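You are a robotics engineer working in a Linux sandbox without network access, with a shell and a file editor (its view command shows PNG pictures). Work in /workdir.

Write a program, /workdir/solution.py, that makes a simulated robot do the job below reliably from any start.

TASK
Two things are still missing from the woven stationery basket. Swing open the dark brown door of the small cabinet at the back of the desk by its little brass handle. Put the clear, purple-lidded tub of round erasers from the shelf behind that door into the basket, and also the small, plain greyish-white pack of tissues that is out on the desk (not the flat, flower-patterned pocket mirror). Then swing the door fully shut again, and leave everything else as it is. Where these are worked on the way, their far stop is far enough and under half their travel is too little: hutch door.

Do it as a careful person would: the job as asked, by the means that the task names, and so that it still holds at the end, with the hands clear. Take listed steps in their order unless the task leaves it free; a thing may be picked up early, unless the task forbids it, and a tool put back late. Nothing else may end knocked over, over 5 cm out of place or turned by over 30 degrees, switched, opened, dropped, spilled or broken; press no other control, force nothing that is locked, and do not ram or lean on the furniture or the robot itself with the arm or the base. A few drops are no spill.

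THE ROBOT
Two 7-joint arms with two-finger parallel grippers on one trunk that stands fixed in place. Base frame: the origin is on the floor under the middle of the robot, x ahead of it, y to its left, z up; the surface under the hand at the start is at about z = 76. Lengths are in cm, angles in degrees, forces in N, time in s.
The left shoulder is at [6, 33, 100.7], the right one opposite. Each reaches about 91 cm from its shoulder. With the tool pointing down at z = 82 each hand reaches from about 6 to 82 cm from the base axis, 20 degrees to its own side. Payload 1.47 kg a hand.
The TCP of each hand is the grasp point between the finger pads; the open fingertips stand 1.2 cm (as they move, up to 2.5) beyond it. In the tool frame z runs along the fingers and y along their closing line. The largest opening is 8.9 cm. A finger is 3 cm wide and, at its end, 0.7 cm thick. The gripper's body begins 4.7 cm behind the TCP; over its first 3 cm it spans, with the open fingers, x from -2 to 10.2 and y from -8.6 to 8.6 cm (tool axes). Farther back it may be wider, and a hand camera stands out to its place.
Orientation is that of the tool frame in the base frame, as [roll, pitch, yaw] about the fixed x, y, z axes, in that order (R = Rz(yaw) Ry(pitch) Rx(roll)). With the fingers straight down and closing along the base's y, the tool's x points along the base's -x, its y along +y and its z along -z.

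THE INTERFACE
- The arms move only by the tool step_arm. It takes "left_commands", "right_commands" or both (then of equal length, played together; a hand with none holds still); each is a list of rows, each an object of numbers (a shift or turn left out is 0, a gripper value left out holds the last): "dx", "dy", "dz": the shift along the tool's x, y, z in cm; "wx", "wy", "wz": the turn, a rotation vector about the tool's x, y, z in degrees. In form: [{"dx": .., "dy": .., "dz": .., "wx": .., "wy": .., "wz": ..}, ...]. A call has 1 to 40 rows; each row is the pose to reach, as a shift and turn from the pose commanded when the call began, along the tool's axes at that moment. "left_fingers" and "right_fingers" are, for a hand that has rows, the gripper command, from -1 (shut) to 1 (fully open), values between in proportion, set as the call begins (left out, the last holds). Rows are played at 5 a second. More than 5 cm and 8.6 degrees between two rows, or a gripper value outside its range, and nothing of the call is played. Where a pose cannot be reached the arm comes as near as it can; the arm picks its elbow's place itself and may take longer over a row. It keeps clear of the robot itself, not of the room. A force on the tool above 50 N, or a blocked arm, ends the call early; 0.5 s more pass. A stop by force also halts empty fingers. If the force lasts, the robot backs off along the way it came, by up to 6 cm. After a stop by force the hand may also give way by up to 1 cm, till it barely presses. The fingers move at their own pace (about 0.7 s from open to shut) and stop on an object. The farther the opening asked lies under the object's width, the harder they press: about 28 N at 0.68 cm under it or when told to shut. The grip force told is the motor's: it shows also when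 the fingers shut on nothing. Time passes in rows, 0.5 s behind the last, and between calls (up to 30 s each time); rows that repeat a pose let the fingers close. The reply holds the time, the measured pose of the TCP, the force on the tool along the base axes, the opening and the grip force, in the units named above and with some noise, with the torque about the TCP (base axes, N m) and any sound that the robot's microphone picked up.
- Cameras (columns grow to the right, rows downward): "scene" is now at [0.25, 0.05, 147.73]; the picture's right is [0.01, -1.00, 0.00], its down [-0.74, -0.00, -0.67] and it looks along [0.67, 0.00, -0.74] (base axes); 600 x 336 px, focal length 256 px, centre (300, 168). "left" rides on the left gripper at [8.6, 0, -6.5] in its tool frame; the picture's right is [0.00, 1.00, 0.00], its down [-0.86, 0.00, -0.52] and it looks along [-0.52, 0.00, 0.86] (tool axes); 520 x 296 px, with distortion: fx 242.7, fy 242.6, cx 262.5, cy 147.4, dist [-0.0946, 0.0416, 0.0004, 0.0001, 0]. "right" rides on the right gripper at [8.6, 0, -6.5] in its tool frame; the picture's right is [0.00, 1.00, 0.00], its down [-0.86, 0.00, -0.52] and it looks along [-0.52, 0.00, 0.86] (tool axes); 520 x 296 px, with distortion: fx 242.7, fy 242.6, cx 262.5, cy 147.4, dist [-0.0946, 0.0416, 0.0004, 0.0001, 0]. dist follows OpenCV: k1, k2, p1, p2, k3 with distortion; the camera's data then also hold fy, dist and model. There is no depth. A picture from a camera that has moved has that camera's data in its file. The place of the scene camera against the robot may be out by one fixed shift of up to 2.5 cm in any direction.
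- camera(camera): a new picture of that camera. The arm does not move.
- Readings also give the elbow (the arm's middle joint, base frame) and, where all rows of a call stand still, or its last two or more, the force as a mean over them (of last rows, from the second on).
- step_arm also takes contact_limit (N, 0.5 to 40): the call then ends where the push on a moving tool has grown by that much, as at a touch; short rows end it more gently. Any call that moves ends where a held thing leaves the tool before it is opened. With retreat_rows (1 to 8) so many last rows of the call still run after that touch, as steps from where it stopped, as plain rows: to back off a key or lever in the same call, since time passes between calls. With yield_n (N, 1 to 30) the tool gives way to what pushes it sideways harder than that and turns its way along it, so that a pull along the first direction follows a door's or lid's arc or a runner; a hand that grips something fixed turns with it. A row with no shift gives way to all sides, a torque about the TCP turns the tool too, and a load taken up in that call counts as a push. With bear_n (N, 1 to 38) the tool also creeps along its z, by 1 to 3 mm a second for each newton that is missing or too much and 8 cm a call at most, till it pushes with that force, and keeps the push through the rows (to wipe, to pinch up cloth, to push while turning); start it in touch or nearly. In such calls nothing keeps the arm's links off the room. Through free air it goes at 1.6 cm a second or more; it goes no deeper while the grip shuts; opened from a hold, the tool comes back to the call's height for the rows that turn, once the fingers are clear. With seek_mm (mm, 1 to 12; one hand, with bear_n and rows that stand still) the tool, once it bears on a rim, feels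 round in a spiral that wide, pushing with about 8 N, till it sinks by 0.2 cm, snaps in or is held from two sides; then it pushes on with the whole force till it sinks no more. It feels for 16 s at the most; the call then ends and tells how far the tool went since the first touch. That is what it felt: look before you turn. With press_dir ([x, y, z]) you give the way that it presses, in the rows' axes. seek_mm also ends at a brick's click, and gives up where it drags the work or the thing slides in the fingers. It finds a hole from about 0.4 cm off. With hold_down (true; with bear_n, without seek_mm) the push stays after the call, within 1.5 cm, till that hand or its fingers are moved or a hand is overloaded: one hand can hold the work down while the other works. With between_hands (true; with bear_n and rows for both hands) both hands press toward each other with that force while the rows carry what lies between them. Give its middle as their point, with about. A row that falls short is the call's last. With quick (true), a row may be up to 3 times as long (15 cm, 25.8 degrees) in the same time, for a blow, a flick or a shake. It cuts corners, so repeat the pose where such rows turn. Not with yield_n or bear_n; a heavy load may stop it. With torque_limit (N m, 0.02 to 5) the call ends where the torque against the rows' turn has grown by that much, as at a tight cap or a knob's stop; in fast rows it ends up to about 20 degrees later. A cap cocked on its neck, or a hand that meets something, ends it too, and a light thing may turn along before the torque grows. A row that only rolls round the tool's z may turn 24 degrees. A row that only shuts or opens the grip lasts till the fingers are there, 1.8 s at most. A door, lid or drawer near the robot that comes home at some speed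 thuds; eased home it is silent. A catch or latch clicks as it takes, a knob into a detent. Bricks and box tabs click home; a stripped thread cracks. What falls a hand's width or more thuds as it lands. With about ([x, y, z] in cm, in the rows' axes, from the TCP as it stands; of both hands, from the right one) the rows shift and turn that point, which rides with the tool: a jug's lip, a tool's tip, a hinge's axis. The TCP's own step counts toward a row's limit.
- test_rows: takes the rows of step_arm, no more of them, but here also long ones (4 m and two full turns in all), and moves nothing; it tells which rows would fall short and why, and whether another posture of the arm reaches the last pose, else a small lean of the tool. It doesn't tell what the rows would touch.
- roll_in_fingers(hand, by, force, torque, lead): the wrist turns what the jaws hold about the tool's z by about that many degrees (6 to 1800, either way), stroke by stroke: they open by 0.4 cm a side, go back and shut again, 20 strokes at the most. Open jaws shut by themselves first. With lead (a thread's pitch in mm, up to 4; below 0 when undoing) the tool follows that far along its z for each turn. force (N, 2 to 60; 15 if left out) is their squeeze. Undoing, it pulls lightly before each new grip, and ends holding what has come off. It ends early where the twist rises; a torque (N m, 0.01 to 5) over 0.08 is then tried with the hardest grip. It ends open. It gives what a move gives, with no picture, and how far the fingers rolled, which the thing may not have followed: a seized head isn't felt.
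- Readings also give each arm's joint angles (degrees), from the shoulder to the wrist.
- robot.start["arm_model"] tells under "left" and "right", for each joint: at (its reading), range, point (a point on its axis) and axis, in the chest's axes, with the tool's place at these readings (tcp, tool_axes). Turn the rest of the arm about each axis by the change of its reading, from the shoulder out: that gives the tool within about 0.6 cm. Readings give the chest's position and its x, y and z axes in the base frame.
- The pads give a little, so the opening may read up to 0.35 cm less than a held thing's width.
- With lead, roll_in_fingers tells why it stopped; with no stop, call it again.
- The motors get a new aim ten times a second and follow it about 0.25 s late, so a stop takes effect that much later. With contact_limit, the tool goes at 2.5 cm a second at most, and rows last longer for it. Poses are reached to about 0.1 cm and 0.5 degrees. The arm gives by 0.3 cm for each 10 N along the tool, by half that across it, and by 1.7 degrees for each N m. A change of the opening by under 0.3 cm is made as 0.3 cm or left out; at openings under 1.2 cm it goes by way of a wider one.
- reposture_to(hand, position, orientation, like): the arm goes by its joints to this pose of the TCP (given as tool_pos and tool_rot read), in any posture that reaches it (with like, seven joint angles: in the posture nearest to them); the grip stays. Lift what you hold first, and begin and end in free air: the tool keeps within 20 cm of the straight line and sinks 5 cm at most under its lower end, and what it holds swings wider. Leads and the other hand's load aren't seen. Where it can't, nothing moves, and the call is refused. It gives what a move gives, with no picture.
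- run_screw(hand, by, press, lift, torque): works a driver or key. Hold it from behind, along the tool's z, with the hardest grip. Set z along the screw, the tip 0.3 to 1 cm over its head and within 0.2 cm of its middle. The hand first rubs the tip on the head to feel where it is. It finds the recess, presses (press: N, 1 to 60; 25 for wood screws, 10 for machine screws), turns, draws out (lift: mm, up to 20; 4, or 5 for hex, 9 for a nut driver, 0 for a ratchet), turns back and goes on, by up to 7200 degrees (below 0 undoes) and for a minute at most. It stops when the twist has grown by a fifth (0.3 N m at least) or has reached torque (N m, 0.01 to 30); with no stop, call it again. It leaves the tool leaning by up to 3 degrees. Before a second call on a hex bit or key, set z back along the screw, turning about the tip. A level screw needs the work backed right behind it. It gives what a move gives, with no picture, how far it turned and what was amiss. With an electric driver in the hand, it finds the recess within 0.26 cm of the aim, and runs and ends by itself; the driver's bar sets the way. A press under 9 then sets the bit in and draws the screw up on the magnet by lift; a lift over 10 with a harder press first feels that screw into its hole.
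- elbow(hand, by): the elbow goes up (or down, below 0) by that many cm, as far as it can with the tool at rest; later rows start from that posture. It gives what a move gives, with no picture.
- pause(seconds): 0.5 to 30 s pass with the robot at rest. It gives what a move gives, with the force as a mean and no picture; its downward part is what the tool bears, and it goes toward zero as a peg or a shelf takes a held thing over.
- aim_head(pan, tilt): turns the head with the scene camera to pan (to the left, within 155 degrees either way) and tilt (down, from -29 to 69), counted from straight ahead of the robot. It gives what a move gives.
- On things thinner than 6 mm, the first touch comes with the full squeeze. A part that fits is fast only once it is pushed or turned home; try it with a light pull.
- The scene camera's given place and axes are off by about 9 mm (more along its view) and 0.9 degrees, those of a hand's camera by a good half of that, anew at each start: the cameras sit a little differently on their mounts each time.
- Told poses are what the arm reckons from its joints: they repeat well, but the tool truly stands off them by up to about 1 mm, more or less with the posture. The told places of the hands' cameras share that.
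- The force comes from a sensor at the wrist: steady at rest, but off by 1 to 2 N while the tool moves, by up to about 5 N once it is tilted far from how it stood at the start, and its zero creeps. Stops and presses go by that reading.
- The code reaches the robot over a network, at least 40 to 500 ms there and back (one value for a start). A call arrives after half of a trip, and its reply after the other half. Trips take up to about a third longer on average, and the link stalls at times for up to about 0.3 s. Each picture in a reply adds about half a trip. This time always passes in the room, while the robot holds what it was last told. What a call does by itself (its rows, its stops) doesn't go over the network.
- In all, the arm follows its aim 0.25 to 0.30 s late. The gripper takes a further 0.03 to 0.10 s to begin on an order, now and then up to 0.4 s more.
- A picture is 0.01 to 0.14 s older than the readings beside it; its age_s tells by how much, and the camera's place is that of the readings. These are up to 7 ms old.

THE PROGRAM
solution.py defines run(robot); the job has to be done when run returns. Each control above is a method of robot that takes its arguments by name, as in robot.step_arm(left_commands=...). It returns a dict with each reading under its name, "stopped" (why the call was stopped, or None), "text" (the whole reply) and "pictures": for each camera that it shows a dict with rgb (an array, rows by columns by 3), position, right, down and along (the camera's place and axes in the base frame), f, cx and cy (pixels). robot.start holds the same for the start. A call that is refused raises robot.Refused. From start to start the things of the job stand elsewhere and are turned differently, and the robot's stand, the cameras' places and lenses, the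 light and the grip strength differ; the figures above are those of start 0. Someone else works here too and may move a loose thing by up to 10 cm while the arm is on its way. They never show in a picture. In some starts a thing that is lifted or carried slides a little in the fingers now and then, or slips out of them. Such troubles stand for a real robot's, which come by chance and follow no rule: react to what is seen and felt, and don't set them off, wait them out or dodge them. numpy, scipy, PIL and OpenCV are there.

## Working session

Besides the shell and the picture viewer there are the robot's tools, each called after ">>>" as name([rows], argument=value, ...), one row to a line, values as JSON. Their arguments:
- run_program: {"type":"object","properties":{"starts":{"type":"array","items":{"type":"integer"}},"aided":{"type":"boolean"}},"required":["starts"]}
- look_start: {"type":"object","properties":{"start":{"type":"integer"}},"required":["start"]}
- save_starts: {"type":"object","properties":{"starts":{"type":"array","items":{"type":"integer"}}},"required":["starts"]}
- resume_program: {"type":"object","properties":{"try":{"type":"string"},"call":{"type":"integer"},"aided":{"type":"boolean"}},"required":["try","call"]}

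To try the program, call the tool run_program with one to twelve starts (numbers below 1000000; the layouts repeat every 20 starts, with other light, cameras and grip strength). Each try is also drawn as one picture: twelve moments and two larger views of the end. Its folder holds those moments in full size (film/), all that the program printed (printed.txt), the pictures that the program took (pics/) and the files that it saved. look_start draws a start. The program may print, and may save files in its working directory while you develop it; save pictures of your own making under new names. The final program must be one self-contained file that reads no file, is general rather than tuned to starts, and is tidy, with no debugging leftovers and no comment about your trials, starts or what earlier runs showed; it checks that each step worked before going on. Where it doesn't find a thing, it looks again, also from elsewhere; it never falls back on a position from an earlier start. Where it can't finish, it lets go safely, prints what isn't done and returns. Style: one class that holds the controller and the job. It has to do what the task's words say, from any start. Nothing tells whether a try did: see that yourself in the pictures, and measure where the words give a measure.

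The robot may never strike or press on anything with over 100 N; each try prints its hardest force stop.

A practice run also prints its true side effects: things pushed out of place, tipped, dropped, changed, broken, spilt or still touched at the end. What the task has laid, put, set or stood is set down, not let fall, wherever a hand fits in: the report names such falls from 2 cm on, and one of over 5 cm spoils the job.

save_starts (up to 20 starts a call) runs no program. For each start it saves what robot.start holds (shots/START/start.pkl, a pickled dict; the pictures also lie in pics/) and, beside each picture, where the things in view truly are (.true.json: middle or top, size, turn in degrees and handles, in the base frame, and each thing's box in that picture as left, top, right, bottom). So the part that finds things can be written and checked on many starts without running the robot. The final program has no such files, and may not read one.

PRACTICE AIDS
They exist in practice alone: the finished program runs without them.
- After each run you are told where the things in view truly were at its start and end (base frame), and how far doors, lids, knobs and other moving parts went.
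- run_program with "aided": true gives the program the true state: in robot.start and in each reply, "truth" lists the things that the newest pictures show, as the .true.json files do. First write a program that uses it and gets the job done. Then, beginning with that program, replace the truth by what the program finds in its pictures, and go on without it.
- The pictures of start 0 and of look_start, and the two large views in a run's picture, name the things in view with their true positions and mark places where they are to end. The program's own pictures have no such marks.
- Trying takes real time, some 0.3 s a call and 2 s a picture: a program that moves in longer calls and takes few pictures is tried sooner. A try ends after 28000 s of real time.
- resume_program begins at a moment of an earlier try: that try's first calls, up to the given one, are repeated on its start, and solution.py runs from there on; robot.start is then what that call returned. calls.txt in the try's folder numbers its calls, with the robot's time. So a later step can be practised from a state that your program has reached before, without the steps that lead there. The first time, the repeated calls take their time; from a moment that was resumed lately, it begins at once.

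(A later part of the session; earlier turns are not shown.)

>>> run_program(starts=[112,113,114,115,116,117,118,119,120,121,122,123])

```text
start 112: the program ran to its end; ended at 362 s after 171 calls; force stops 0; side effects: none; picture: runs/026_start112/film.png
truly, at the start (base frame, cm): hutch door middle [89.6, 11.1, 104.5], turned to 0.0 degrees (shut 0.0, open 100.0); woven basket middle [68.3, -20.5, 80.9], turned -90.0 degrees; mini tissue pack middle [39.3, 1.7, 79.7], turned -18.0 degrees
truly, at the end (base frame, cm): hutch door middle [89.6, 11.1, 104.5], turned to 0.0 degrees (shut 0.0, open 100.0); eraser tub middle [61.6, -32.2, 80.5], turned 150.0 degrees; woven basket middle [68.3, -20.5, 80.9], turned -90.0 degrees; mini tissue pack middle [69.1, -27.6, 81.8], turned 79.0 degrees
truly, parts that move: hutch door turns from 0 (shut) to 100 (open) degrees: 0 at the start, 0 to 98.6 on the way, 0 at the end; tomato gift tag turns from -40 (shut) to 40 (open) degrees: -0 at the start, -0 to -0 on the way, -0 at the end; lemon print bag clip lever turns from 0 (shut) to 20 (open) degrees: -0 at the start, -0 to -0 on the way, -0 at the end; biscuit clip lever turns from 0 (shut) to 16 (open) degrees: -0 at the start, -0 to -0 on the way, -0 at the end; grey floral bag clip lever turns from 0 (shut) to 20 (open) degrees: -0 at the start, -0 to -0 on the way, -0 at the end; correction tape supply reel turns from 0 (shut) to 360 (open) degrees: -0 at the start, -0 to -0 on the way, -0 at the end; blue pocket notebook cover turns from 0 (shut) to 175 (open) degrees: -0 at the start, -0 to -0 on the way, -0 at the end; rainbow pocket notebook cover turns from 0 (shut) to 175 (open) degrees: -0 at the start, -0 to -0 on the way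, -0 at the end
All done.

start 113: the program ran to its end; ended at 408 s after 172 calls; force stops 0; side effects: none; picture: runs/026_start113/film.png
truly, at the start (base frame, cm): hutch door middle [89.6, 21.0, 104.5], turned to 0.0 degrees (shut 0.0, open 100.0); woven basket middle [68.3, -10.6, 80.9], turned -90.0 degrees; mini tissue pack middle [44.7, 10.6, 79.7], turned 145.0 degrees
truly, at the end (base frame, cm): hutch door middle [89.6, 21.0, 104.5], turned to 0.0 degrees (shut 0.0, open 100.0); eraser tub middle [62.3, -21.7, 80.5], turned 112.0 degrees; woven basket middle [68.3, -10.6, 80.9], turned -90.0 degrees; mini tissue pack middle [68.2, -17.8, 81.8], turned -90.0 degrees
truly, parts that move: hutch door turns from 0 (shut) to 100 (open) degrees: 0 at the start, 0 to 98.5 on the way, 0 at the end; tomato gift tag turns from -40 (shut) to 40 (open) degrees: -0 at the start, -0 to -0 on the way, -0 at the end; lemon print bag clip lever turns from 0 (shut) to 20 (open) degrees: -0 at the start, -0 to -0 on the way, -0 at the end; biscuit clip lever turns from 0 (shut) to 16 (open) degrees: -0 at the start, -0 to -0 on the way, -0 at the end; grey floral bag clip lever turns from 0 (shut) to 20 (open) degrees: -0 at the start, -0 to -0 on the way, -0 at the end; correction tape supply reel turns from 0 (shut) to 360 (open) degrees: -0 at the start, -0 to -0 on the way, -0 at the end; blue pocket notebook cover turns from 0 (shut) to 175 (open) degrees: -0 at the start, -0 to -0 on the way, -0 at the end; rainbow pocket notebook cover turns from 0 (shut) to 175 (open) degrees: -0 at the start, -0 to -0 on the way, -0 at the end
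All done.

start 114: the program ran to its end; ended at 341 s after 159 calls; force stops 0; side effects: none; picture: runs/026_start114/film.png
truly, at the start (base frame, cm): hutch door middle [89.6, 26.0, 104.5], turned to 0.0 degrees (shut 0.0, open 100.0); woven basket middle [68.3, -5.6, 80.9], turned -90.0 degrees; mini tissue pack middle [36.0, 15.4, 79.7], turned -137.0 degrees
truly, at the end (base frame, cm): hutch door middle [89.6, 26.0, 104.5], turned to 0.0 degrees (shut 0.0, open 100.0); eraser tub middle [61.6, -17.1, 80.5], turned 45.0 degrees; woven basket middle [68.3, -5.6, 80.9], turned -90.0 degrees; mini tissue pack middle [68.0, -12.5, 81.8], turned -90.0 degrees
truly, parts that move: hutch door turns from 0 (shut) to 100 (open) degrees: 0 at the start, 0 to 98.2 on the way, 0 at the end; tomato gift tag turns from -40 (shut) to 40 (open) degrees: -0 at the start, -0 to -0 on the way, -0 at the end; tie-dye memo pad cover turns from 0 (shut) to 190 (open) degrees: -0 at the start, -0 to -0 on the way, -0 at the end; biscuit clip lever turns from 0 (shut) to 16 (open) degrees: -0 at the start, -0 to -0 on the way, -0 at the end; lemon print bag clip lever turns from 0 (shut) to 20 (open) degrees: -0 at the start, -0 to -0 on the way, -0 at the end; grey floral bag clip lever turns from 0 (shut) to 20 (open) degrees: -0 at the start, -0 to -0 on the way, -0 at the end; correction tape supply reel turns from 0 (shut) to 360 (open) degrees: -0 at the start, -0 to -0 on the way, 0 at the end; blue pocket notebook cover turns from 0 (shut) to 175 (open) degrees: -0 at the start, -0 to -0 on the way, -0 at the end
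All done.

start 115: the program ran to its end; ended at 354 s after 167 calls; force stops 0; side effects: none; picture: runs/026_start115/film.png
truly, at the start (base frame, cm): hutch door middle [89.6, 26.1, 104.5], turned to 0.0 degrees (shut 0.0, open 100.0); woven basket middle [68.3, -5.5, 80.9], turned -90.0 degrees; mini tissue pack middle [38.0, 16.6, 79.7], turned -177.0 degrees
truly, at the end (base frame, cm): hutch door middle [89.6, 26.1, 104.5], turned to 0.0 degrees (shut 0.0, open 100.0); eraser tub middle [61.6, -16.7, 80.5], turned 119.0 degrees; woven basket middle [68.3, -5.5, 80.9], turned -90.0 degrees; mini tissue pack middle [68.6, -12.3, 81.8], turned -90.0 degrees
truly, parts that move: hutch door turns from 0 (shut) to 100 (open) degrees: 0 at the start, 0 to 98.4 on the way, 0 at the end; lemon print bag clip lever turns from 0 (shut) to 20 (open) degrees: -0 at the start, -0 to -0 on the way, -0 at the end; tomato gift tag turns from -40 (shut) to 40 (open) degrees: -0 at the start, -0 to -0 on the way, -0 at the end; correction tape supply reel turns from 0 (shut) to 360 (open) degrees: -0 at the start, -0 to -0 on the way, -0 at the end; biscuit clip lever turns from 0 (shut) to 16 (open) degrees: -0 at the start, -0 to -0 on the way, -0 at the end; grey floral bag clip lever turns from 0 (shut) to 20 (open) degrees: -0 at the start, -0 to -0 on the way, -0 at the end; blue pocket notebook cover turns from 0 (shut) to 175 (open) degrees: -0 at the start, -0 to -0 on the way, -0 at the end; rainbow pocket notebook cover turns from 0 (shut) to 175 (open) degrees: -0 at the start, -0 to -0 on the way, -0 at the end
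All done.

start 116: the program ran to its end; ended at 351 s after 141 calls; force stops 0; side effects: none; picture: runs/026_start116/film.png
truly, at the start (base frame, cm): hutch door middle [89.6, -9.0, 104.5], turned to 0.0 degrees (shut 0.0, open 100.0); woven basket middle [68.3, -40.6, 80.9], turned -90.0 degrees; mini tissue pack middle [34.7, -18.7, 79.7], turned -128.0 degrees
truly, at the end (base frame, cm): hutch door middle [89.6, -9.0, 104.5], turned to 0.0 degrees (shut 0.0, open 100.0); eraser tub middle [61.8, -52.4, 80.5], turned 118.0 degrees; woven basket middle [68.3, -40.6, 80.9], turned -90.0 degrees; mini tissue pack middle [69.1, -46.2, 81.7], turned 100.0 degrees
truly, parts that move: hutch door turns from 0 (shut) to 100 (open) degrees: 0 at the start, 0 to 86.3 on the way, 0 at the end; tomato gift tag turns from -40 (shut) to 40 (open) degrees: -0 at the start, -0 to -0 on the way, -0 at the end; lemon print bag clip lever turns from 0 (shut) to 20 (open) degrees: -0 at the start, -0 to -0 on the way, -0 at the end; biscuit clip lever turns from 0 (shut) to 16 (open) degrees: -0 at the start, -0 to -0 on the way, -0 at the end; grey floral bag clip lever turns from 0 (shut) to 20 (open) degrees: -0 at the start, -0 to -0 on the way, -0 at the end; correction tape supply reel turns from 0 (shut) to 360 (open) degrees: -0 at the start, -0 to -0 on the way, -0 at the end; blue pocket notebook cover turns from 0 (shut) to 175 (open) degrees: -0 at the start, -0 to -0 on the way, -0 at the end; rainbow pocket notebook cover turns from 0 (shut) to 175 (open) degrees: -0 at the start, -0 to -0 on the way, -0 at the end
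All done.

start 117: the program ran to its end; ended at 392 s after 167 calls; force stops 0; side effects: none; picture: runs/026_start117/film.png
truly, at the start (base frame, cm): hutch door middle [89.6, 21.0, 104.5], turned to 0.0 degrees (shut 0.0, open 100.0); woven basket middle [68.3, -10.6, 80.9], turned -90.0 degrees; mini tissue pack middle [36.5, 10.7, 79.7], turned -28.0 degrees; grey floral bag clip lever middle [57.0, -3.2, 78.1], turned to -0.0 degrees (shut 0.0, open 20.0); lemon print bag clip lever middle [57.7, -6.8, 78.1], turned to -0.0 degrees (shut 0.0, open 20.0)
truly, at the end (base frame, cm): hutch door middle [89.6, 21.0, 104.5], turned to 0.0 degrees (shut 0.0, open 100.0); eraser tub middle [61.9, -22.4, 80.5], turned 118.0 degrees; woven basket middle [68.3, -10.6, 80.9], turned -90.0 degrees; mini tissue pack middle [68.6, -17.2, 81.8], turned 90.0 degrees
truly, parts that move: hutch door turns from 0 (shut) to 100 (open) degrees: 0 at the start, 0 to 98.7 on the way, 0 at the end; grey floral bag clip lever turns from 0 (shut) to 20 (open) degrees: -0 at the start, -0 to -0 on the way, -0 at the end; lemon print bag clip lever turns from 0 (shut) to 20 (open) degrees: -0 at the start, -0 to -0 on the way, -0 at the end; tomato gift tag turns from -40 (shut) to 40 (open) degrees: -0 at the start, -0 to -0 on the way, -0 at the end; biscuit clip lever turns from 0 (shut) to 16 (open) degrees: -0 at the start, -0 to -0 on the way, -0 at the end; correction tape supply reel turns from 0 (shut) to 360 (open) degrees: -0 at the start, -0 to -0 on the way, 0 at the end; blue pocket notebook cover turns from 0 (shut) to 175 (open) degrees: -0 at the start, -0 to -0 on the way, -0 at the end; rainbow pocket notebook cover turns from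 0 (shut) to 175 (open) degrees: -0 at the start, -0 to -0 on the way, -0 at the end
All done.

start 118: the program ran to its end; ended at 407 s after 164 calls; force stops 0; side effects: none; picture: runs/026_start118/film.png
truly, at the start (base frame, cm): hutch door middle [89.6, 26.0, 104.5], turned to 0.0 degrees (shut 0.0, open 100.0); woven basket middle [68.3, -5.6, 80.9], turned -90.0 degrees; mini tissue pack middle [40.4, 13.4, 79.7], turned 15.0 degrees
truly, at the end (base frame, cm): hutch door middle [89.6, 26.0, 104.5], turned to 0.0 degrees (shut 0.0, open 100.0); eraser tub middle [61.7, -17.8, 80.5], turned 15.0 degrees; woven basket middle [68.3, -5.6, 80.9], turned -90.0 degrees; mini tissue pack middle [69.1, -12.8, 81.8], turned 91.0 degrees
truly, parts that move: hutch door turns from 0 (shut) to 100 (open) degrees: 0 at the start, 0 to 98.7 on the way, 0 at the end; tomato gift tag turns from -40 (shut) to 40 (open) degrees: -0 at the start, -0 to -0 on the way, -0 at the end; biscuit clip lever turns from 0 (shut) to 16 (open) degrees: -0 at the start, -0 to -0 on the way, -0 at the end; lemon print bag clip lever turns from 0 (shut) to 20 (open) degrees: -0 at the start, -0 to -0 on the way, -0 at the end; grey floral bag clip lever turns from 0 (shut) to 20 (open) degrees: -0 at the start, -0 to -0 on the way, -0 at the end; correction tape supply reel turns from 0 (shut) to 360 (open) degrees: -0 at the start, -0 to -0 on the way, 0 at the end; blue pocket notebook cover turns from 0 (shut) to 175 (open) degrees: -0 at the start, -0 to -0 on the way, -0 at the end; rainbow pocket notebook cover turns from 0 (shut) to 175 (open) degrees: -0 at the start, -0 to -0 on the way, -0 at the end
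All done.

start 119: the program ran to its end; ended at 390 s after 167 calls; force stops 0; side effects: none; picture: runs/026_start119/film.png
truly, at the start (base frame, cm): hutch door middle [89.6, 16.1, 104.5], turned to 0.0 degrees (shut 0.0, open 100.0); woven basket middle [68.3, -15.5, 80.9], turned -90.0 degrees; mini tissue pack middle [30.1, 3.9, 79.7], turned 172.0 degrees; grey floral bag clip lever middle [57.0, -8.2, 78.1], turned to -0.0 degrees (shut 0.0, open 20.0); lemon print bag clip lever middle [57.7, -11.8, 78.1], turned to -0.0 degrees (shut 0.0, open 20.0)
truly, at the end (base frame, cm): hutch door middle [89.6, 16.1, 104.5], turned to 0.0 degrees (shut 0.0, open 100.0); eraser tub middle [61.5, -27.2, 80.5], turned 137.0 degrees; woven basket middle [68.3, -15.5, 80.9], turned -90.0 degrees; mini tissue pack middle [68.6, -22.4, 81.8], turned -101.0 degrees
truly, parts that move: hutch door turns from 0 (shut) to 100 (open) degrees: 0 at the start, 0 to 98.1 on the way, 0 at the end; grey floral bag clip lever turns from 0 (shut) to 20 (open) degrees: -0 at the start, -0 to -0 on the way, -0 at the end; lemon print bag clip lever turns from 0 (shut) to 20 (open) degrees: -0 at the start, -0 to -0 on the way, -0 at the end; tomato gift tag turns from -40 (shut) to 40 (open) degrees: -0 at the start, -0 to -0 on the way, -0 at the end; correction tape supply reel turns from 0 (shut) to 360 (open) degrees: -0 at the start, -0 to -0 on the way, 0 at the end; biscuit clip lever turns from 0 (shut) to 16 (open) degrees: -0 at the start, -0 to -0 on the way, -0 at the end; blue pocket notebook cover turns from 0 (shut) to 175 (open) degrees: -0 at the start, -0 to -0 on the way, -0 at the end; rainbow pocket notebook cover turns from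 0 (shut) to 175 (open) degrees: -0 at the start, -0 to -0 on the way, -0 at the end
All done.

start 120: the program ran to its end; ended at 351 s after 166 calls; force stops 0; side effects: none; picture: runs/026_start120/film.png
truly, at the start (base frame, cm): hutch door middle [89.6, 21.0, 104.5], turned to 0.0 degrees (shut 0.0, open 100.0); woven basket middle [68.3, -10.6, 80.9], turned -90.0 degrees; mini tissue pack middle [35.7, 10.6, 79.7], turned -75.0 degrees
truly, at the end (base frame, cm): hutch door middle [89.6, 21.0, 104.5], turned to 0.0 degrees (shut 0.0, open 100.0); eraser tub middle [61.7, -22.5, 80.5], turned 165.0 degrees; woven basket middle [68.3, -10.6, 80.9], turned -90.0 degrees; mini tissue pack middle [68.0, -19.3, 81.8], turned 80.0 degrees
truly, parts that move: hutch door turns from 0 (shut) to 100 (open) degrees: 0 at the start, 0 to 98.2 on the way, 0 at the end; tomato gift tag turns from -40 (shut) to 40 (open) degrees: -0 at the start, -0 to -0 on the way, -0 at the end; biscuit clip lever turns from 0 (shut) to 16 (open) degrees: -0 at the start, -0 to -0 on the way, -0 at the end; tie-dye memo pad cover turns from 0 (shut) to 190 (open) degrees: -0 at the start, -0 to -0 on the way, -0 at the end; lemon print bag clip lever turns from 0 (shut) to 20 (open) degrees: -0 at the start, -0 to -0 on the way, -0 at the end; grey floral bag clip lever turns from 0 (shut) to 20 (open) degrees: -0 at the start, -0 to -0 on the way, -0 at the end; correction tape supply reel turns from 0 (shut) to 360 (open) degrees: -0 at the start, -0 to -0 on the way, 0 at the end; blue pocket notebook cover turns from 0 (shut) to 175 (open) degrees: -0 at the start, -0 to -0 on the way, -0 at the end
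All done.

start 121: the program ran to its end; ended at 363 s after 166 calls; force stops 0; side effects: none; picture: runs/026_start121/film.png
truly, at the start (base frame, cm): hutch door middle [89.6, 11.0, 104.5], turned to 0.0 degrees (shut 0.0, open 100.0); woven basket middle [68.3, -20.6, 80.9], turned -90.0 degrees; mini tissue pack middle [42.4, -0.1, 79.7], turned 3.0 degrees
truly, at the end (base frame, cm): hutch door middle [89.6, 11.0, 104.5], turned to 0.0 degrees (shut 0.0, open 100.0); eraser tub middle [61.5, -32.2, 80.5], turned 121.0 degrees; woven basket middle [68.3, -20.6, 80.9], turned -90.0 degrees; mini tissue pack middle [66.6, -29.4, 81.7], turned -91.0 degrees
truly, parts that move: hutch door turns from 0 (shut) to 100 (open) degrees: 0 at the start, 0 to 98.8 on the way, 0 at the end; lemon print bag clip lever turns from 0 (shut) to 20 (open) degrees: -0 at the start, -0 to -0 on the way, -0 at the end; tomato gift tag turns from -40 (shut) to 40 (open) degrees: -0 at the start, -0 to -0 on the way, -0 at the end; correction tape supply reel turns from 0 (shut) to 360 (open) degrees: -0 at the start, -0 to -0 on the way, 0 at the end; biscuit clip lever turns from 0 (shut) to 16 (open) degrees: -0 at the start, -0 to -0 on the way, -0 at the end; grey floral bag clip lever turns from 0 (shut) to 20 (open) degrees: -0 at the start, -0 to -0 on the way, -0 at the end; blue pocket notebook cover turns from 0 (shut) to 175 (open) degrees: -0 at the start, -0 to -0 on the way, -0 at the end; rainbow pocket notebook cover turns from 0 (shut) to 175 (open) degrees: -0 at the start, -0 to -0 on the way, -0 at the end
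All done.

start 122: the program ran to its end; ended at 365 s after 173 calls; force stops 0; side effects: none; picture: runs/026_start122/film.png
truly, at the start (base frame, cm): hutch door middle [89.6, 11.0, 104.5], turned to 0.0 degrees (shut 0.0, open 100.0); woven basket middle [68.3, -20.6, 80.9], turned -90.0 degrees; mini tissue pack middle [35.1, -0.5, 79.7], turned -116.0 degrees
truly, at the end (base frame, cm): hutch door middle [89.6, 11.0, 104.5], turned to 0.0 degrees (shut 0.0, open 100.0); eraser tub middle [61.6, -32.7, 80.5], turned 152.0 degrees; woven basket middle [68.3, -20.6, 80.9], turned -90.0 degrees; mini tissue pack middle [68.2, -27.4, 81.8], turned 80.0 degrees
truly, parts that move: hutch door turns from 0 (shut) to 100 (open) degrees: 0 at the start, 0 to 98 on the way, 0 at the end; lemon print bag clip lever turns from 0 (shut) to 20 (open) degrees: -0 at the start, -0 to -0 on the way, -0 at the end; tomato gift tag turns from -40 (shut) to 40 (open) degrees: -0 at the start, -0 to -0 on the way, -0 at the end; correction tape supply reel turns from 0 (shut) to 360 (open) degrees: -0 at the start, -0 to -0 on the way, 0 at the end; biscuit clip lever turns from 0 (shut) to 16 (open) degrees: -0 at the start, -0 to -0 on the way, -0 at the end; grey floral bag clip lever turns from 0 (shut) to 20 (open) degrees: -0 at the start, -0 to -0 on the way, -0 at the end; blue pocket notebook cover turns from 0 (shut) to 175 (open) degrees: -0 at the start, -0 to -0 on the way, -0 at the end; rainbow pocket notebook cover turns from 0 (shut) to 175 (open) degrees: -0 at the start, -0 to -0 on the way, -0 at the end
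All done.

start 123: the program ran to its end; ended at 383 s after 171 calls; force stops 0; side effects: none; picture: runs/026_start123/film.png
truly, at the start (base frame, cm): hutch door middle [89.6, 21.0, 104.5], turned to 0.0 degrees (shut 0.0, open 100.0); woven basket middle [68.3, -10.6, 80.9], turned -90.0 degrees; mini tissue pack middle [30.9, 11.7, 79.7], turned -103.0 degrees
truly, at the end (base frame, cm): hutch door middle [89.6, 21.0, 104.5], turned to 0.0 degrees (shut 0.0, open 100.0); eraser tub middle [61.8, -22.2, 80.5], turned 164.0 degrees; woven basket middle [68.3, -10.6, 80.9], turned -90.0 degrees; mini tissue pack middle [68.5, -17.3, 81.8], turned 90.0 degrees
truly, parts that move: hutch door turns from 0 (shut) to 100 (open) degrees: 0 at the start, 0 to 99 on the way, 0 at the end; tomato gift tag turns from -40 (shut) to 40 (open) degrees: -0 at the start, -0 to -0 on the way, -0 at the end; lemon print bag clip lever turns from 0 (shut) to 20 (open) degrees: -0 at the start, -0 to -0 on the way, -0 at the end; correction tape supply reel turns from 0 (shut) to 360 (open) degrees: -0 at the start, -0 to -0 on the way, 0 at the end; biscuit clip lever turns from 0 (shut) to 16 (open) degrees: -0 at the start, -0 to -0 on the way, -0 at the end; grey floral bag clip lever turns from 0 (shut) to 20 (open) degrees: -0 at the start, -0 to -0 on the way, -0 at the end; blue pocket notebook cover turns from 0 (shut) to 175 (open) degrees: -0 at the start, -0 to -0 on the way, -0 at the end; rainbow pocket notebook cover turns from 0 (shut) to 175 (open) degrees: -0 at the start, -0 to -0 on the way, -0 at the end
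All done.
```

>>> run_program(starts=[48213,730564,9125,305876,661447,12098,874329,52750,419631,297402,583915,140787])

```text
start 48213: the program ran to its end; ended at 382 s after 168 calls; force stops 0; side effects: none; picture: runs/027_start48213/film.png
truly, at the start (base frame, cm): hutch door middle [89.6, 21.1, 104.5], turned to 0.0 degrees (shut 0.0, open 100.0); woven basket middle [68.3, -10.5, 80.9], turned -90.0 degrees; mini tissue pack middle [44.7, 10.6, 79.7], turned 145.0 degrees
truly, at the end (base frame, cm): hutch door middle [89.6, 21.1, 104.5], turned to 0.0 degrees (shut 0.0, open 100.0); eraser tub middle [62.0, -22.7, 80.5], turned 123.0 degrees; woven basket middle [68.3, -10.5, 80.9], turned -90.0 degrees; mini tissue pack middle [68.5, -17.2, 81.8], turned -90.0 degrees
truly, parts that move: hutch door turns from 0 (shut) to 100 (open) degrees: 0 at the start, 0 to 99.1 on the way, 0 at the end; tomato gift tag turns from -40 (shut) to 40 (open) degrees: -0 at the start, -0 to -0 on the way, -0 at the end; biscuit clip lever turns from 0 (shut) to 16 (open) degrees: -0 at the start, -0 to -0 on the way, -0 at the end; lemon print bag clip lever turns from 0 (shut) to 20 (open) degrees: -0 at the start, -0 to -0 on the way, -0 at the end; grey floral bag clip lever turns from 0 (shut) to 20 (open) degrees: -0 at the start, -0 to -0 on the way, -0 at the end; correction tape supply reel turns from 0 (shut) to 360 (open) degrees: -0 at the start, -0 to -0 on the way, 0 at the end; blue pocket notebook cover turns from 0 (shut) to 175 (open) degrees: -0 at the start, -0 to -0 on the way, -0 at the end; rainbow pocket notebook cover turns from 0 (shut) to 175 (open) degrees: -0 at the start, -0 to -0 on the way, -0 at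 the end
All done.

start 730564: the program ran to its end; ended at 349 s after 168 calls; force stops 0; side effects: none; picture: runs/027_start730564/film.png
truly, at the start (base frame, cm): hutch door middle [89.6, 21.1, 104.5], turned to 0.0 degrees (shut 0.0, open 100.0); woven basket middle [68.3, -10.5, 80.9], turned -90.0 degrees; mini tissue pack middle [38.2, 8.8, 79.7], turned 109.0 degrees
truly, at the end (base frame, cm): hutch door middle [89.6, 21.1, 104.5], turned to 0.0 degrees (shut 0.0, open 100.0); eraser tub middle [61.8, -21.9, 80.5], turned 149.0 degrees; woven basket middle [68.3, -10.5, 80.9], turned -90.0 degrees; mini tissue pack middle [68.8, -17.5, 81.8], turned -90.0 degrees
truly, parts that move: hutch door turns from 0 (shut) to 100 (open) degrees: 0 at the start, 0 to 98.1 on the way, 0 at the end; tomato gift tag turns from -40 (shut) to 40 (open) degrees: -0 at the start, -0 to -0 on the way, -0 at the end; biscuit clip lever turns from 0 (shut) to 16 (open) degrees: -0 at the start, -0 to -0 on the way, -0 at the end; lemon print bag clip lever turns from 0 (shut) to 20 (open) degrees: -0 at the start, -0 to -0 on the way, -0 at the end; grey floral bag clip lever turns from 0 (shut) to 20 (open) degrees: -0 at the start, -0 to -0 on the way, -0 at the end; correction tape supply reel turns from 0 (shut) to 360 (open) degrees: -0 at the start, -0 to -0 on the way, 0 at the end; blue pocket notebook cover turns from 0 (shut) to 175 (open) degrees: -0 at the start, -0 to -0 on the way, -0 at the end; rainbow pocket notebook cover turns from 0 (shut) to 175 (open) degrees: -0 at the start, -0 to -0 on the way, -0 at the end
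All done.

start 9125: the program ran to its end; ended at 346 s after 169 calls; force stops 0; side effects: none; picture: runs/027_start9125/film.png
truly, at the start (base frame, cm): hutch door middle [89.6, 26.0, 104.5], turned to 0.0 degrees (shut 0.0, open 100.0); woven basket middle [68.3, -5.6, 80.9], turned -90.0 degrees; mini tissue pack middle [36.2, 14.0, 79.7], turned -48.0 degrees; lemon print bag clip lever middle [57.7, -1.8, 78.1], turned to -0.0 degrees (shut 0.0, open 20.0); grey floral bag clip lever middle [57.0, 1.8, 78.1], turned to -0.0 degrees (shut 0.0, open 20.0); long marker cap middle [57.1, -11.8, 77.5], turned 83.0 degrees
truly, at the end (base frame, cm): hutch door middle [89.6, 26.0, 104.5], turned to 0.0 degrees (shut 0.0, open 100.0); eraser tub middle [62.1, -16.6, 80.5], turned 165.0 degrees; woven basket middle [68.3, -5.6, 80.9], turned -90.0 degrees; mini tissue pack middle [68.0, -13.4, 81.8], turned 90.0 degrees
truly, parts that move: hutch door turns from 0 (shut) to 100 (open) degrees: 0 at the start, 0 to 98.4 on the way, 0 at the end; lemon print bag clip lever turns from 0 (shut) to 20 (open) degrees: -0 at the start, -0 to -0 on the way, -0 at the end; grey floral bag clip lever turns from 0 (shut) to 20 (open) degrees: -0 at the start, -0 to -0 on the way, -0 at the end; tomato gift tag turns from -40 (shut) to 40 (open) degrees: -0 at the start, -0 to -0 on the way, -0 at the end; biscuit clip lever turns from 0 (shut) to 16 (open) degrees: -0 at the start, -0 to -0 on the way, -0 at the end; correction tape supply reel turns from 0 (shut) to 360 (open) degrees: -0 at the start, -0 to -0 on the way, -0 at the end; blue pocket notebook cover turns from 0 (shut) to 175 (open) degrees: -0 at the start, -0 to -0 on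 the way, -0 at the end; rainbow pocket notebook cover turns from 0 (shut) to 175 (open) degrees: -0 at the start, -0 to -0 on the way, -0 at the end
All done.

start 305876: the program ran to its end; ended at 325 s after 143 calls; force stops 0; side effects: none; picture: runs/027_start305876/film.png
truly, at the start (base frame, cm): hutch door middle [89.6, -8.9, 104.5], turned to 0.0 degrees (shut 0.0, open 100.0); woven basket middle [68.3, -40.5, 80.9], turned -90.0 degrees; mini tissue pack middle [34.7, -18.7, 79.7], turned -128.0 degrees
truly, at the end (base frame, cm): hutch door middle [89.6, -8.9, 104.5], turned to 0.0 degrees (shut 0.0, open 100.0); eraser tub middle [61.6, -52.2, 80.5], turned 119.0 degrees; woven basket middle [68.3, -40.5, 80.9], turned -90.0 degrees; mini tissue pack middle [68.5, -47.8, 81.8], turned 90.0 degrees
truly, parts that move: hutch door turns from 0 (shut) to 100 (open) degrees: 0 at the start, 0 to 86.3 on the way, 0 at the end; tomato gift tag turns from -40 (shut) to 40 (open) degrees: -0 at the start, -0 to -0 on the way, -0 at the end; tie-dye memo pad cover turns from 0 (shut) to 190 (open) degrees: -0 at the start, -0 to -0 on the way, -0 at the end; biscuit clip lever turns from 0 (shut) to 16 (open) degrees: -0 at the start, -0 to -0 on the way, -0 at the end; lemon print bag clip lever turns from 0 (shut) to 20 (open) degrees: -0 at the start, -0 to -0 on the way, -0 at the end; grey floral bag clip lever turns from 0 (shut) to 20 (open) degrees: -0 at the start, -0 to -0 on the way, -0 at the end; correction tape supply reel turns from 0 (shut) to 360 (open) degrees: -0 at the start, -0 to -0 on the way, 0 at the end; blue pocket notebook cover turns from 0 (shut) to 175 (open) degrees: -0 at the start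, -0 to -0 on the way, -0 at the end
All done.

start 661447: the program ran to its end; ended at 375 s after 173 calls; force stops 0; side effects: none; picture: runs/027_start661447/film.png
truly, at the start (base frame, cm): hutch door middle [89.6, 21.0, 104.5], turned to 0.0 degrees (shut 0.0, open 100.0); woven basket middle [68.3, -10.6, 80.9], turned -90.0 degrees; mini tissue pack middle [31.0, 9.3, 79.7], turned -107.0 degrees
truly, at the end (base frame, cm): hutch door middle [89.6, 21.0, 104.5], turned to 0.0 degrees (shut 0.0, open 100.0); eraser tub middle [61.6, -22.6, 80.5], turned 169.0 degrees; woven basket middle [68.3, -10.6, 80.9], turned -90.0 degrees; mini tissue pack middle [67.6, -18.7, 81.8], turned 90.0 degrees
truly, parts that move: hutch door turns from 0 (shut) to 100 (open) degrees: 0 at the start, 0 to 98.5 on the way, 0 at the end; tomato gift tag turns from -40 (shut) to 40 (open) degrees: -0 at the start, -0 to -0 on the way, -0 at the end; lemon print bag clip lever turns from 0 (shut) to 20 (open) degrees: -0 at the start, -0 to -0 on the way, -0 at the end; biscuit clip lever turns from 0 (shut) to 16 (open) degrees: -0 at the start, -0 to -0 on the way, -0 at the end; grey floral bag clip lever turns from 0 (shut) to 20 (open) degrees: -0 at the start, -0 to -0 on the way, -0 at the end; correction tape supply reel turns from 0 (shut) to 360 (open) degrees: -0 at the start, -0 to -0 on the way, -0 at the end; blue pocket notebook cover turns from 0 (shut) to 175 (open) degrees: -0 at the start, -0 to -0 on the way, -0 at the end; rainbow pocket notebook cover turns from 0 (shut) to 175 (open) degrees: -0 at the start, -0 to -0 on the way, -0 at the end
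All done.

start 12098: the program ran to its end; ended at 416 s after 161 calls; force stops 0; side effects: none; picture: runs/027_start12098/film.png
truly, at the start (base frame, cm): hutch door middle [89.6, 26.1, 104.5], turned to 0.0 degrees (shut 0.0, open 100.0); woven basket middle [68.3, -5.5, 80.9], turned -90.0 degrees; mini tissue pack middle [40.4, 13.4, 79.7], turned 15.0 degrees
truly, at the end (base frame, cm): hutch door middle [89.6, 26.1, 104.5], turned to 0.0 degrees (shut 0.0, open 100.0); eraser tub middle [62.0, -17.7, 80.5], turned 7.0 degrees; woven basket middle [68.3, -5.5, 80.9], turned -90.0 degrees; mini tissue pack middle [68.4, -12.5, 81.8], turned 90.0 degrees
truly, parts that move: hutch door turns from 0 (shut) to 100 (open) degrees: 0 at the start, 0 to 98.3 on the way, 0 at the end; tomato gift tag turns from -40 (shut) to 40 (open) degrees: -0 at the start, -0 to -0 on the way, -0 at the end; lemon print bag clip lever turns from 0 (shut) to 20 (open) degrees: -0 at the start, -0 to -0 on the way, -0 at the end; biscuit clip lever turns from 0 (shut) to 16 (open) degrees: -0 at the start, -0 to -0 on the way, -0 at the end; grey floral bag clip lever turns from 0 (shut) to 20 (open) degrees: -0 at the start, -0 to -0 on the way, -0 at the end; correction tape supply reel turns from 0 (shut) to 360 (open) degrees: -0 at the start, -0 to -0 on the way, -0 at the end; blue pocket notebook cover turns from 0 (shut) to 175 (open) degrees: -0 at the start, -0 to -0 on the way, -0 at the end; rainbow pocket notebook cover turns from 0 (shut) to 175 (open) degrees: -0 at the start, -0 to -0 on the way, -0 at the end
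All done.

start 874329: the program ran to its end; ended at 324 s after 144 calls; force stops 0; side effects: none; picture: runs/027_start874329/film.png
truly, at the start (base frame, cm): hutch door middle [89.6, -8.9, 104.5], turned to 0.0 degrees (shut 0.0, open 100.0); woven basket middle [68.3, -40.5, 80.9], turned -90.0 degrees; mini tissue pack middle [41.5, -20.3, 79.7], turned -159.0 degrees
truly, at the end (base frame, cm): hutch door middle [89.6, -8.9, 104.5], turned to 0.0 degrees (shut 0.0, open 100.0); eraser tub middle [61.0, -52.9, 80.5], turned 119.0 degrees; woven basket middle [68.3, -40.5, 80.9], turned -90.0 degrees; mini tissue pack middle [69.1, -47.2, 81.8], turned 90.0 degrees
truly, parts that move: hutch door turns from 0 (shut) to 100 (open) degrees: 0 at the start, 0 to 86.2 on the way, 0 at the end; tomato gift tag turns from -40 (shut) to 40 (open) degrees: -0 at the start, -0 to -0 on the way, -0 at the end; tie-dye memo pad cover turns from 0 (shut) to 190 (open) degrees: -0 at the start, -0 to -0 on the way, -0 at the end; lemon print bag clip lever turns from 0 (shut) to 20 (open) degrees: -0 at the start, -0 to -0 on the way, -0 at the end; biscuit clip lever turns from 0 (shut) to 16 (open) degrees: -0 at the start, -0 to -0 on the way, -0 at the end; grey floral bag clip lever turns from 0 (shut) to 20 (open) degrees: -0 at the start, -0 to -0 on the way, -0 at the end; correction tape supply reel turns from 0 (shut) to 360 (open) degrees: -0 at the start, -0 to -0 on the way, -0 at the end; blue pocket notebook cover turns from 0 (shut) to 175 (open) degrees: -0 at the start, -0 to -0 on the way, -0 at the end
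All done.

start 52750: the program ran to its end; ended at 369 s after 166 calls; force stops 0; side effects: none; picture: runs/027_start52750/film.png
truly, at the start (base frame, cm): hutch door middle [89.6, 21.1, 104.5], turned to 0.0 degrees (shut 0.0, open 100.0); woven basket middle [68.3, -10.5, 80.9], turned -90.0 degrees; mini tissue pack middle [36.0, 9.3, 79.7], turned -171.0 degrees
truly, at the end (base frame, cm): hutch door middle [89.6, 21.1, 104.5], turned to 0.0 degrees (shut 0.0, open 100.0); eraser tub middle [61.6, -22.6, 80.5], turned 149.0 degrees; woven basket middle [68.3, -10.5, 80.9], turned -90.0 degrees; mini tissue pack middle [67.7, -17.3, 81.8], turned -90.0 degrees
truly, parts that move: hutch door turns from 0 (shut) to 100 (open) degrees: 0 at the start, 0 to 98.9 on the way, 0 at the end; tomato gift tag turns from -40 (shut) to 40 (open) degrees: -0 at the start, -0 to -0 on the way, -0 at the end; biscuit clip lever turns from 0 (shut) to 16 (open) degrees: -0 at the start, -0 to -0 on the way, -0 at the end; lemon print bag clip lever turns from 0 (shut) to 20 (open) degrees: -0 at the start, -0 to -0 on the way, -0 at the end; grey floral bag clip lever turns from 0 (shut) to 20 (open) degrees: -0 at the start, -0 to -0 on the way, -0 at the end; correction tape supply reel turns from 0 (shut) to 360 (open) degrees: -0 at the start, -0 to -0 on the way, 0 at the end; blue pocket notebook cover turns from 0 (shut) to 175 (open) degrees: -0 at the start, -0 to -0 on the way, -0 at the end; rainbow pocket notebook cover turns from 0 (shut) to 175 (open) degrees: -0 at the start, -0 to -0 on the way, -0 at the end
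All done.

start 419631: the program ran to its end; ended at 341 s after 164 calls; force stops 0; side effects: none; picture: runs/027_start419631/film.png
truly, at the start (base frame, cm): hutch door middle [89.6, 21.1, 104.5], turned to 0.0 degrees (shut 0.0, open 100.0); woven basket middle [68.3, -10.5, 80.9], turned -90.0 degrees; mini tissue pack middle [30.4, 10.4, 79.7], turned 166.0 degrees
truly, at the end (base frame, cm): hutch door middle [89.6, 21.1, 104.5], turned to 0.0 degrees (shut 0.0, open 100.0); eraser tub middle [61.8, -22.7, 80.5], turned 133.0 degrees; woven basket middle [68.3, -10.5, 80.9], turned -90.0 degrees; mini tissue pack middle [68.0, -17.3, 81.8], turned -91.0 degrees
truly, parts that move: hutch door turns from 0 (shut) to 100 (open) degrees: 0 at the start, 0 to 98.1 on the way, 0 at the end; tomato gift tag turns from -40 (shut) to 40 (open) degrees: -0 at the start, -0 to -0 on the way, -0 at the end; tie-dye memo pad cover turns from 0 (shut) to 190 (open) degrees: -0 at the start, -0 to -0 on the way, -0 at the end; biscuit clip lever turns from 0 (shut) to 16 (open) degrees: -0 at the start, -0 to -0 on the way, -0 at the end; lemon print bag clip lever turns from 0 (shut) to 20 (open) degrees: -0 at the start, -0 to -0 on the way, -0 at the end; grey floral bag clip lever turns from 0 (shut) to 20 (open) degrees: -0 at the start, -0 to -0 on the way, -0 at the end; correction tape supply reel turns from 0 (shut) to 360 (open) degrees: -0 at the start, -0 to -0 on the way, 0 at the end; blue pocket notebook cover turns from 0 (shut) to 175 (open) degrees: -0 at the start, -0 to -0 on the way, -0 at the end
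All done.

start 297402: the program ran to its end; ended at 350 s after 174 calls; force stops 0; side effects: none; picture: runs/027_start297402/film.png
truly, at the start (base frame, cm): hutch door middle [89.6, 11.0, 104.5], turned to 0.0 degrees (shut 0.0, open 100.0); woven basket middle [68.3, -20.6, 80.9], turned -90.0 degrees; mini tissue pack middle [35.1, -0.5, 79.7], turned -116.0 degrees
truly, at the end (base frame, cm): hutch door middle [89.6, 11.0, 104.5], turned to 0.0 degrees (shut 0.0, open 100.0); eraser tub middle [61.8, -32.3, 80.5], turned 150.0 degrees; woven basket middle [68.3, -20.6, 80.9], turned -90.0 degrees; mini tissue pack middle [68.1, -27.4, 81.8], turned 80.0 degrees
truly, parts that move: hutch door turns from 0 (shut) to 100 (open) degrees: 0 at the start, 0 to 98.5 on the way, 0 at the end; tomato gift tag turns from -40 (shut) to 40 (open) degrees: -0 at the start, -0 to -0 on the way, -0 at the end; lemon print bag clip lever turns from 0 (shut) to 20 (open) degrees: -0 at the start, -0 to -0 on the way, -0 at the end; biscuit clip lever turns from 0 (shut) to 16 (open) degrees: -0 at the start, -0 to -0 on the way, -0 at the end; grey floral bag clip lever turns from 0 (shut) to 20 (open) degrees: -0 at the start, -0 to -0 on the way, -0 at the end; correction tape supply reel turns from 0 (shut) to 360 (open) degrees: -0 at the start, -0 to -0 on the way, 0 at the end; blue pocket notebook cover turns from 0 (shut) to 175 (open) degrees: -0 at the start, -0 to -0 on the way, -0 at the end; rainbow pocket notebook cover turns from 0 (shut) to 175 (open) degrees: -0 at the start, -0 to -0 on the way, -0 at the end
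All done.

start 583915: the program ran to its end; ended at 342 s after 166 calls; force stops 0; side effects: none; picture: runs/027_start583915/film.png
truly, at the start (base frame, cm): hutch door middle [89.6, 26.0, 104.5], turned to 0.0 degrees (shut 0.0, open 100.0); woven basket middle [68.3, -5.6, 80.9], turned -90.0 degrees; mini tissue pack middle [38.0, 16.6, 79.7], turned -177.0 degrees
truly, at the end (base frame, cm): hutch door middle [89.6, 26.0, 104.5], turned to 0.0 degrees (shut 0.0, open 100.0); eraser tub middle [61.8, -17.2, 80.5], turned 116.0 degrees; woven basket middle [68.3, -5.6, 80.9], turned -90.0 degrees; mini tissue pack middle [69.3, -12.5, 81.8], turned -90.0 degrees
truly, parts that move: hutch door turns from 0 (shut) to 100 (open) degrees: 0 at the start, 0 to 98.5 on the way, 0 at the end; lemon print bag clip lever turns from 0 (shut) to 20 (open) degrees: -0 at the start, -0 to -0 on the way, -0 at the end; tomato gift tag turns from -40 (shut) to 40 (open) degrees: -0 at the start, -0 to -0 on the way, -0 at the end; correction tape supply reel turns from 0 (shut) to 360 (open) degrees: -0 at the start, -0 to -0 on the way, 0 at the end; biscuit clip lever turns from 0 (shut) to 16 (open) degrees: -0 at the start, -0 to -0 on the way, -0 at the end; grey floral bag clip lever turns from 0 (shut) to 20 (open) degrees: -0 at the start, -0 to -0 on the way, -0 at the end; blue pocket notebook cover turns from 0 (shut) to 175 (open) degrees: -0 at the start, -0 to -0 on the way, -0 at the end; rainbow pocket notebook cover turns from 0 (shut) to 175 (open) degrees: -0 at the start, -0 to -0 on the way, -0 at the end
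All done.

start 140787: the program ran to its end; ended at 387 s after 168 calls; force stops 0; side effects: none; picture: runs/027_start140787/film.png
truly, at the start (base frame, cm): hutch door middle [89.6, 21.0, 104.5], turned to 0.0 degrees (shut 0.0, open 100.0); woven basket middle [68.3, -10.6, 80.9], turned -90.0 degrees; mini tissue pack middle [31.0, 9.3, 79.7], turned -107.0 degrees
truly, at the end (base frame, cm): hutch door middle [89.6, 21.0, 104.5], turned to 0.0 degrees (shut 0.0, open 100.0); eraser tub middle [62.0, -22.3, 80.5], turned 138.0 degrees; woven basket middle [68.3, -10.6, 80.9], turned -90.0 degrees; mini tissue pack middle [69.5, -19.1, 81.8], turned 80.0 degrees
truly, parts that move: hutch door turns from 0 (shut) to 100 (open) degrees: 0 at the start, 0 to 98.5 on the way, 0 at the end; tomato gift tag turns from -40 (shut) to 40 (open) degrees: -0 at the start, -0 to -0 on the way, -0 at the end; tie-dye memo pad cover turns from 0 (shut) to 190 (open) degrees: -0 at the start, -0 to -0 on the way, -0 at the end; biscuit clip lever turns from 0 (shut) to 16 (open) degrees: -0 at the start, -0 to -0 on the way, -0 at the end; lemon print bag clip lever turns from 0 (shut) to 20 (open) degrees: -0 at the start, -0 to -0 on the way, -0 at the end; grey floral bag clip lever turns from 0 (shut) to 20 (open) degrees: -0 at the start, -0 to -0 on the way, -0 at the end; correction tape supply reel turns from 0 (shut) to 360 (open) degrees: -0 at the start, -0 to -0 on the way, -0 at the end; blue pocket notebook cover turns from 0 (shut) to 175 (open) degrees: -0 at the start, -0 to -0 on the way, -0 at the end
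All done.
```

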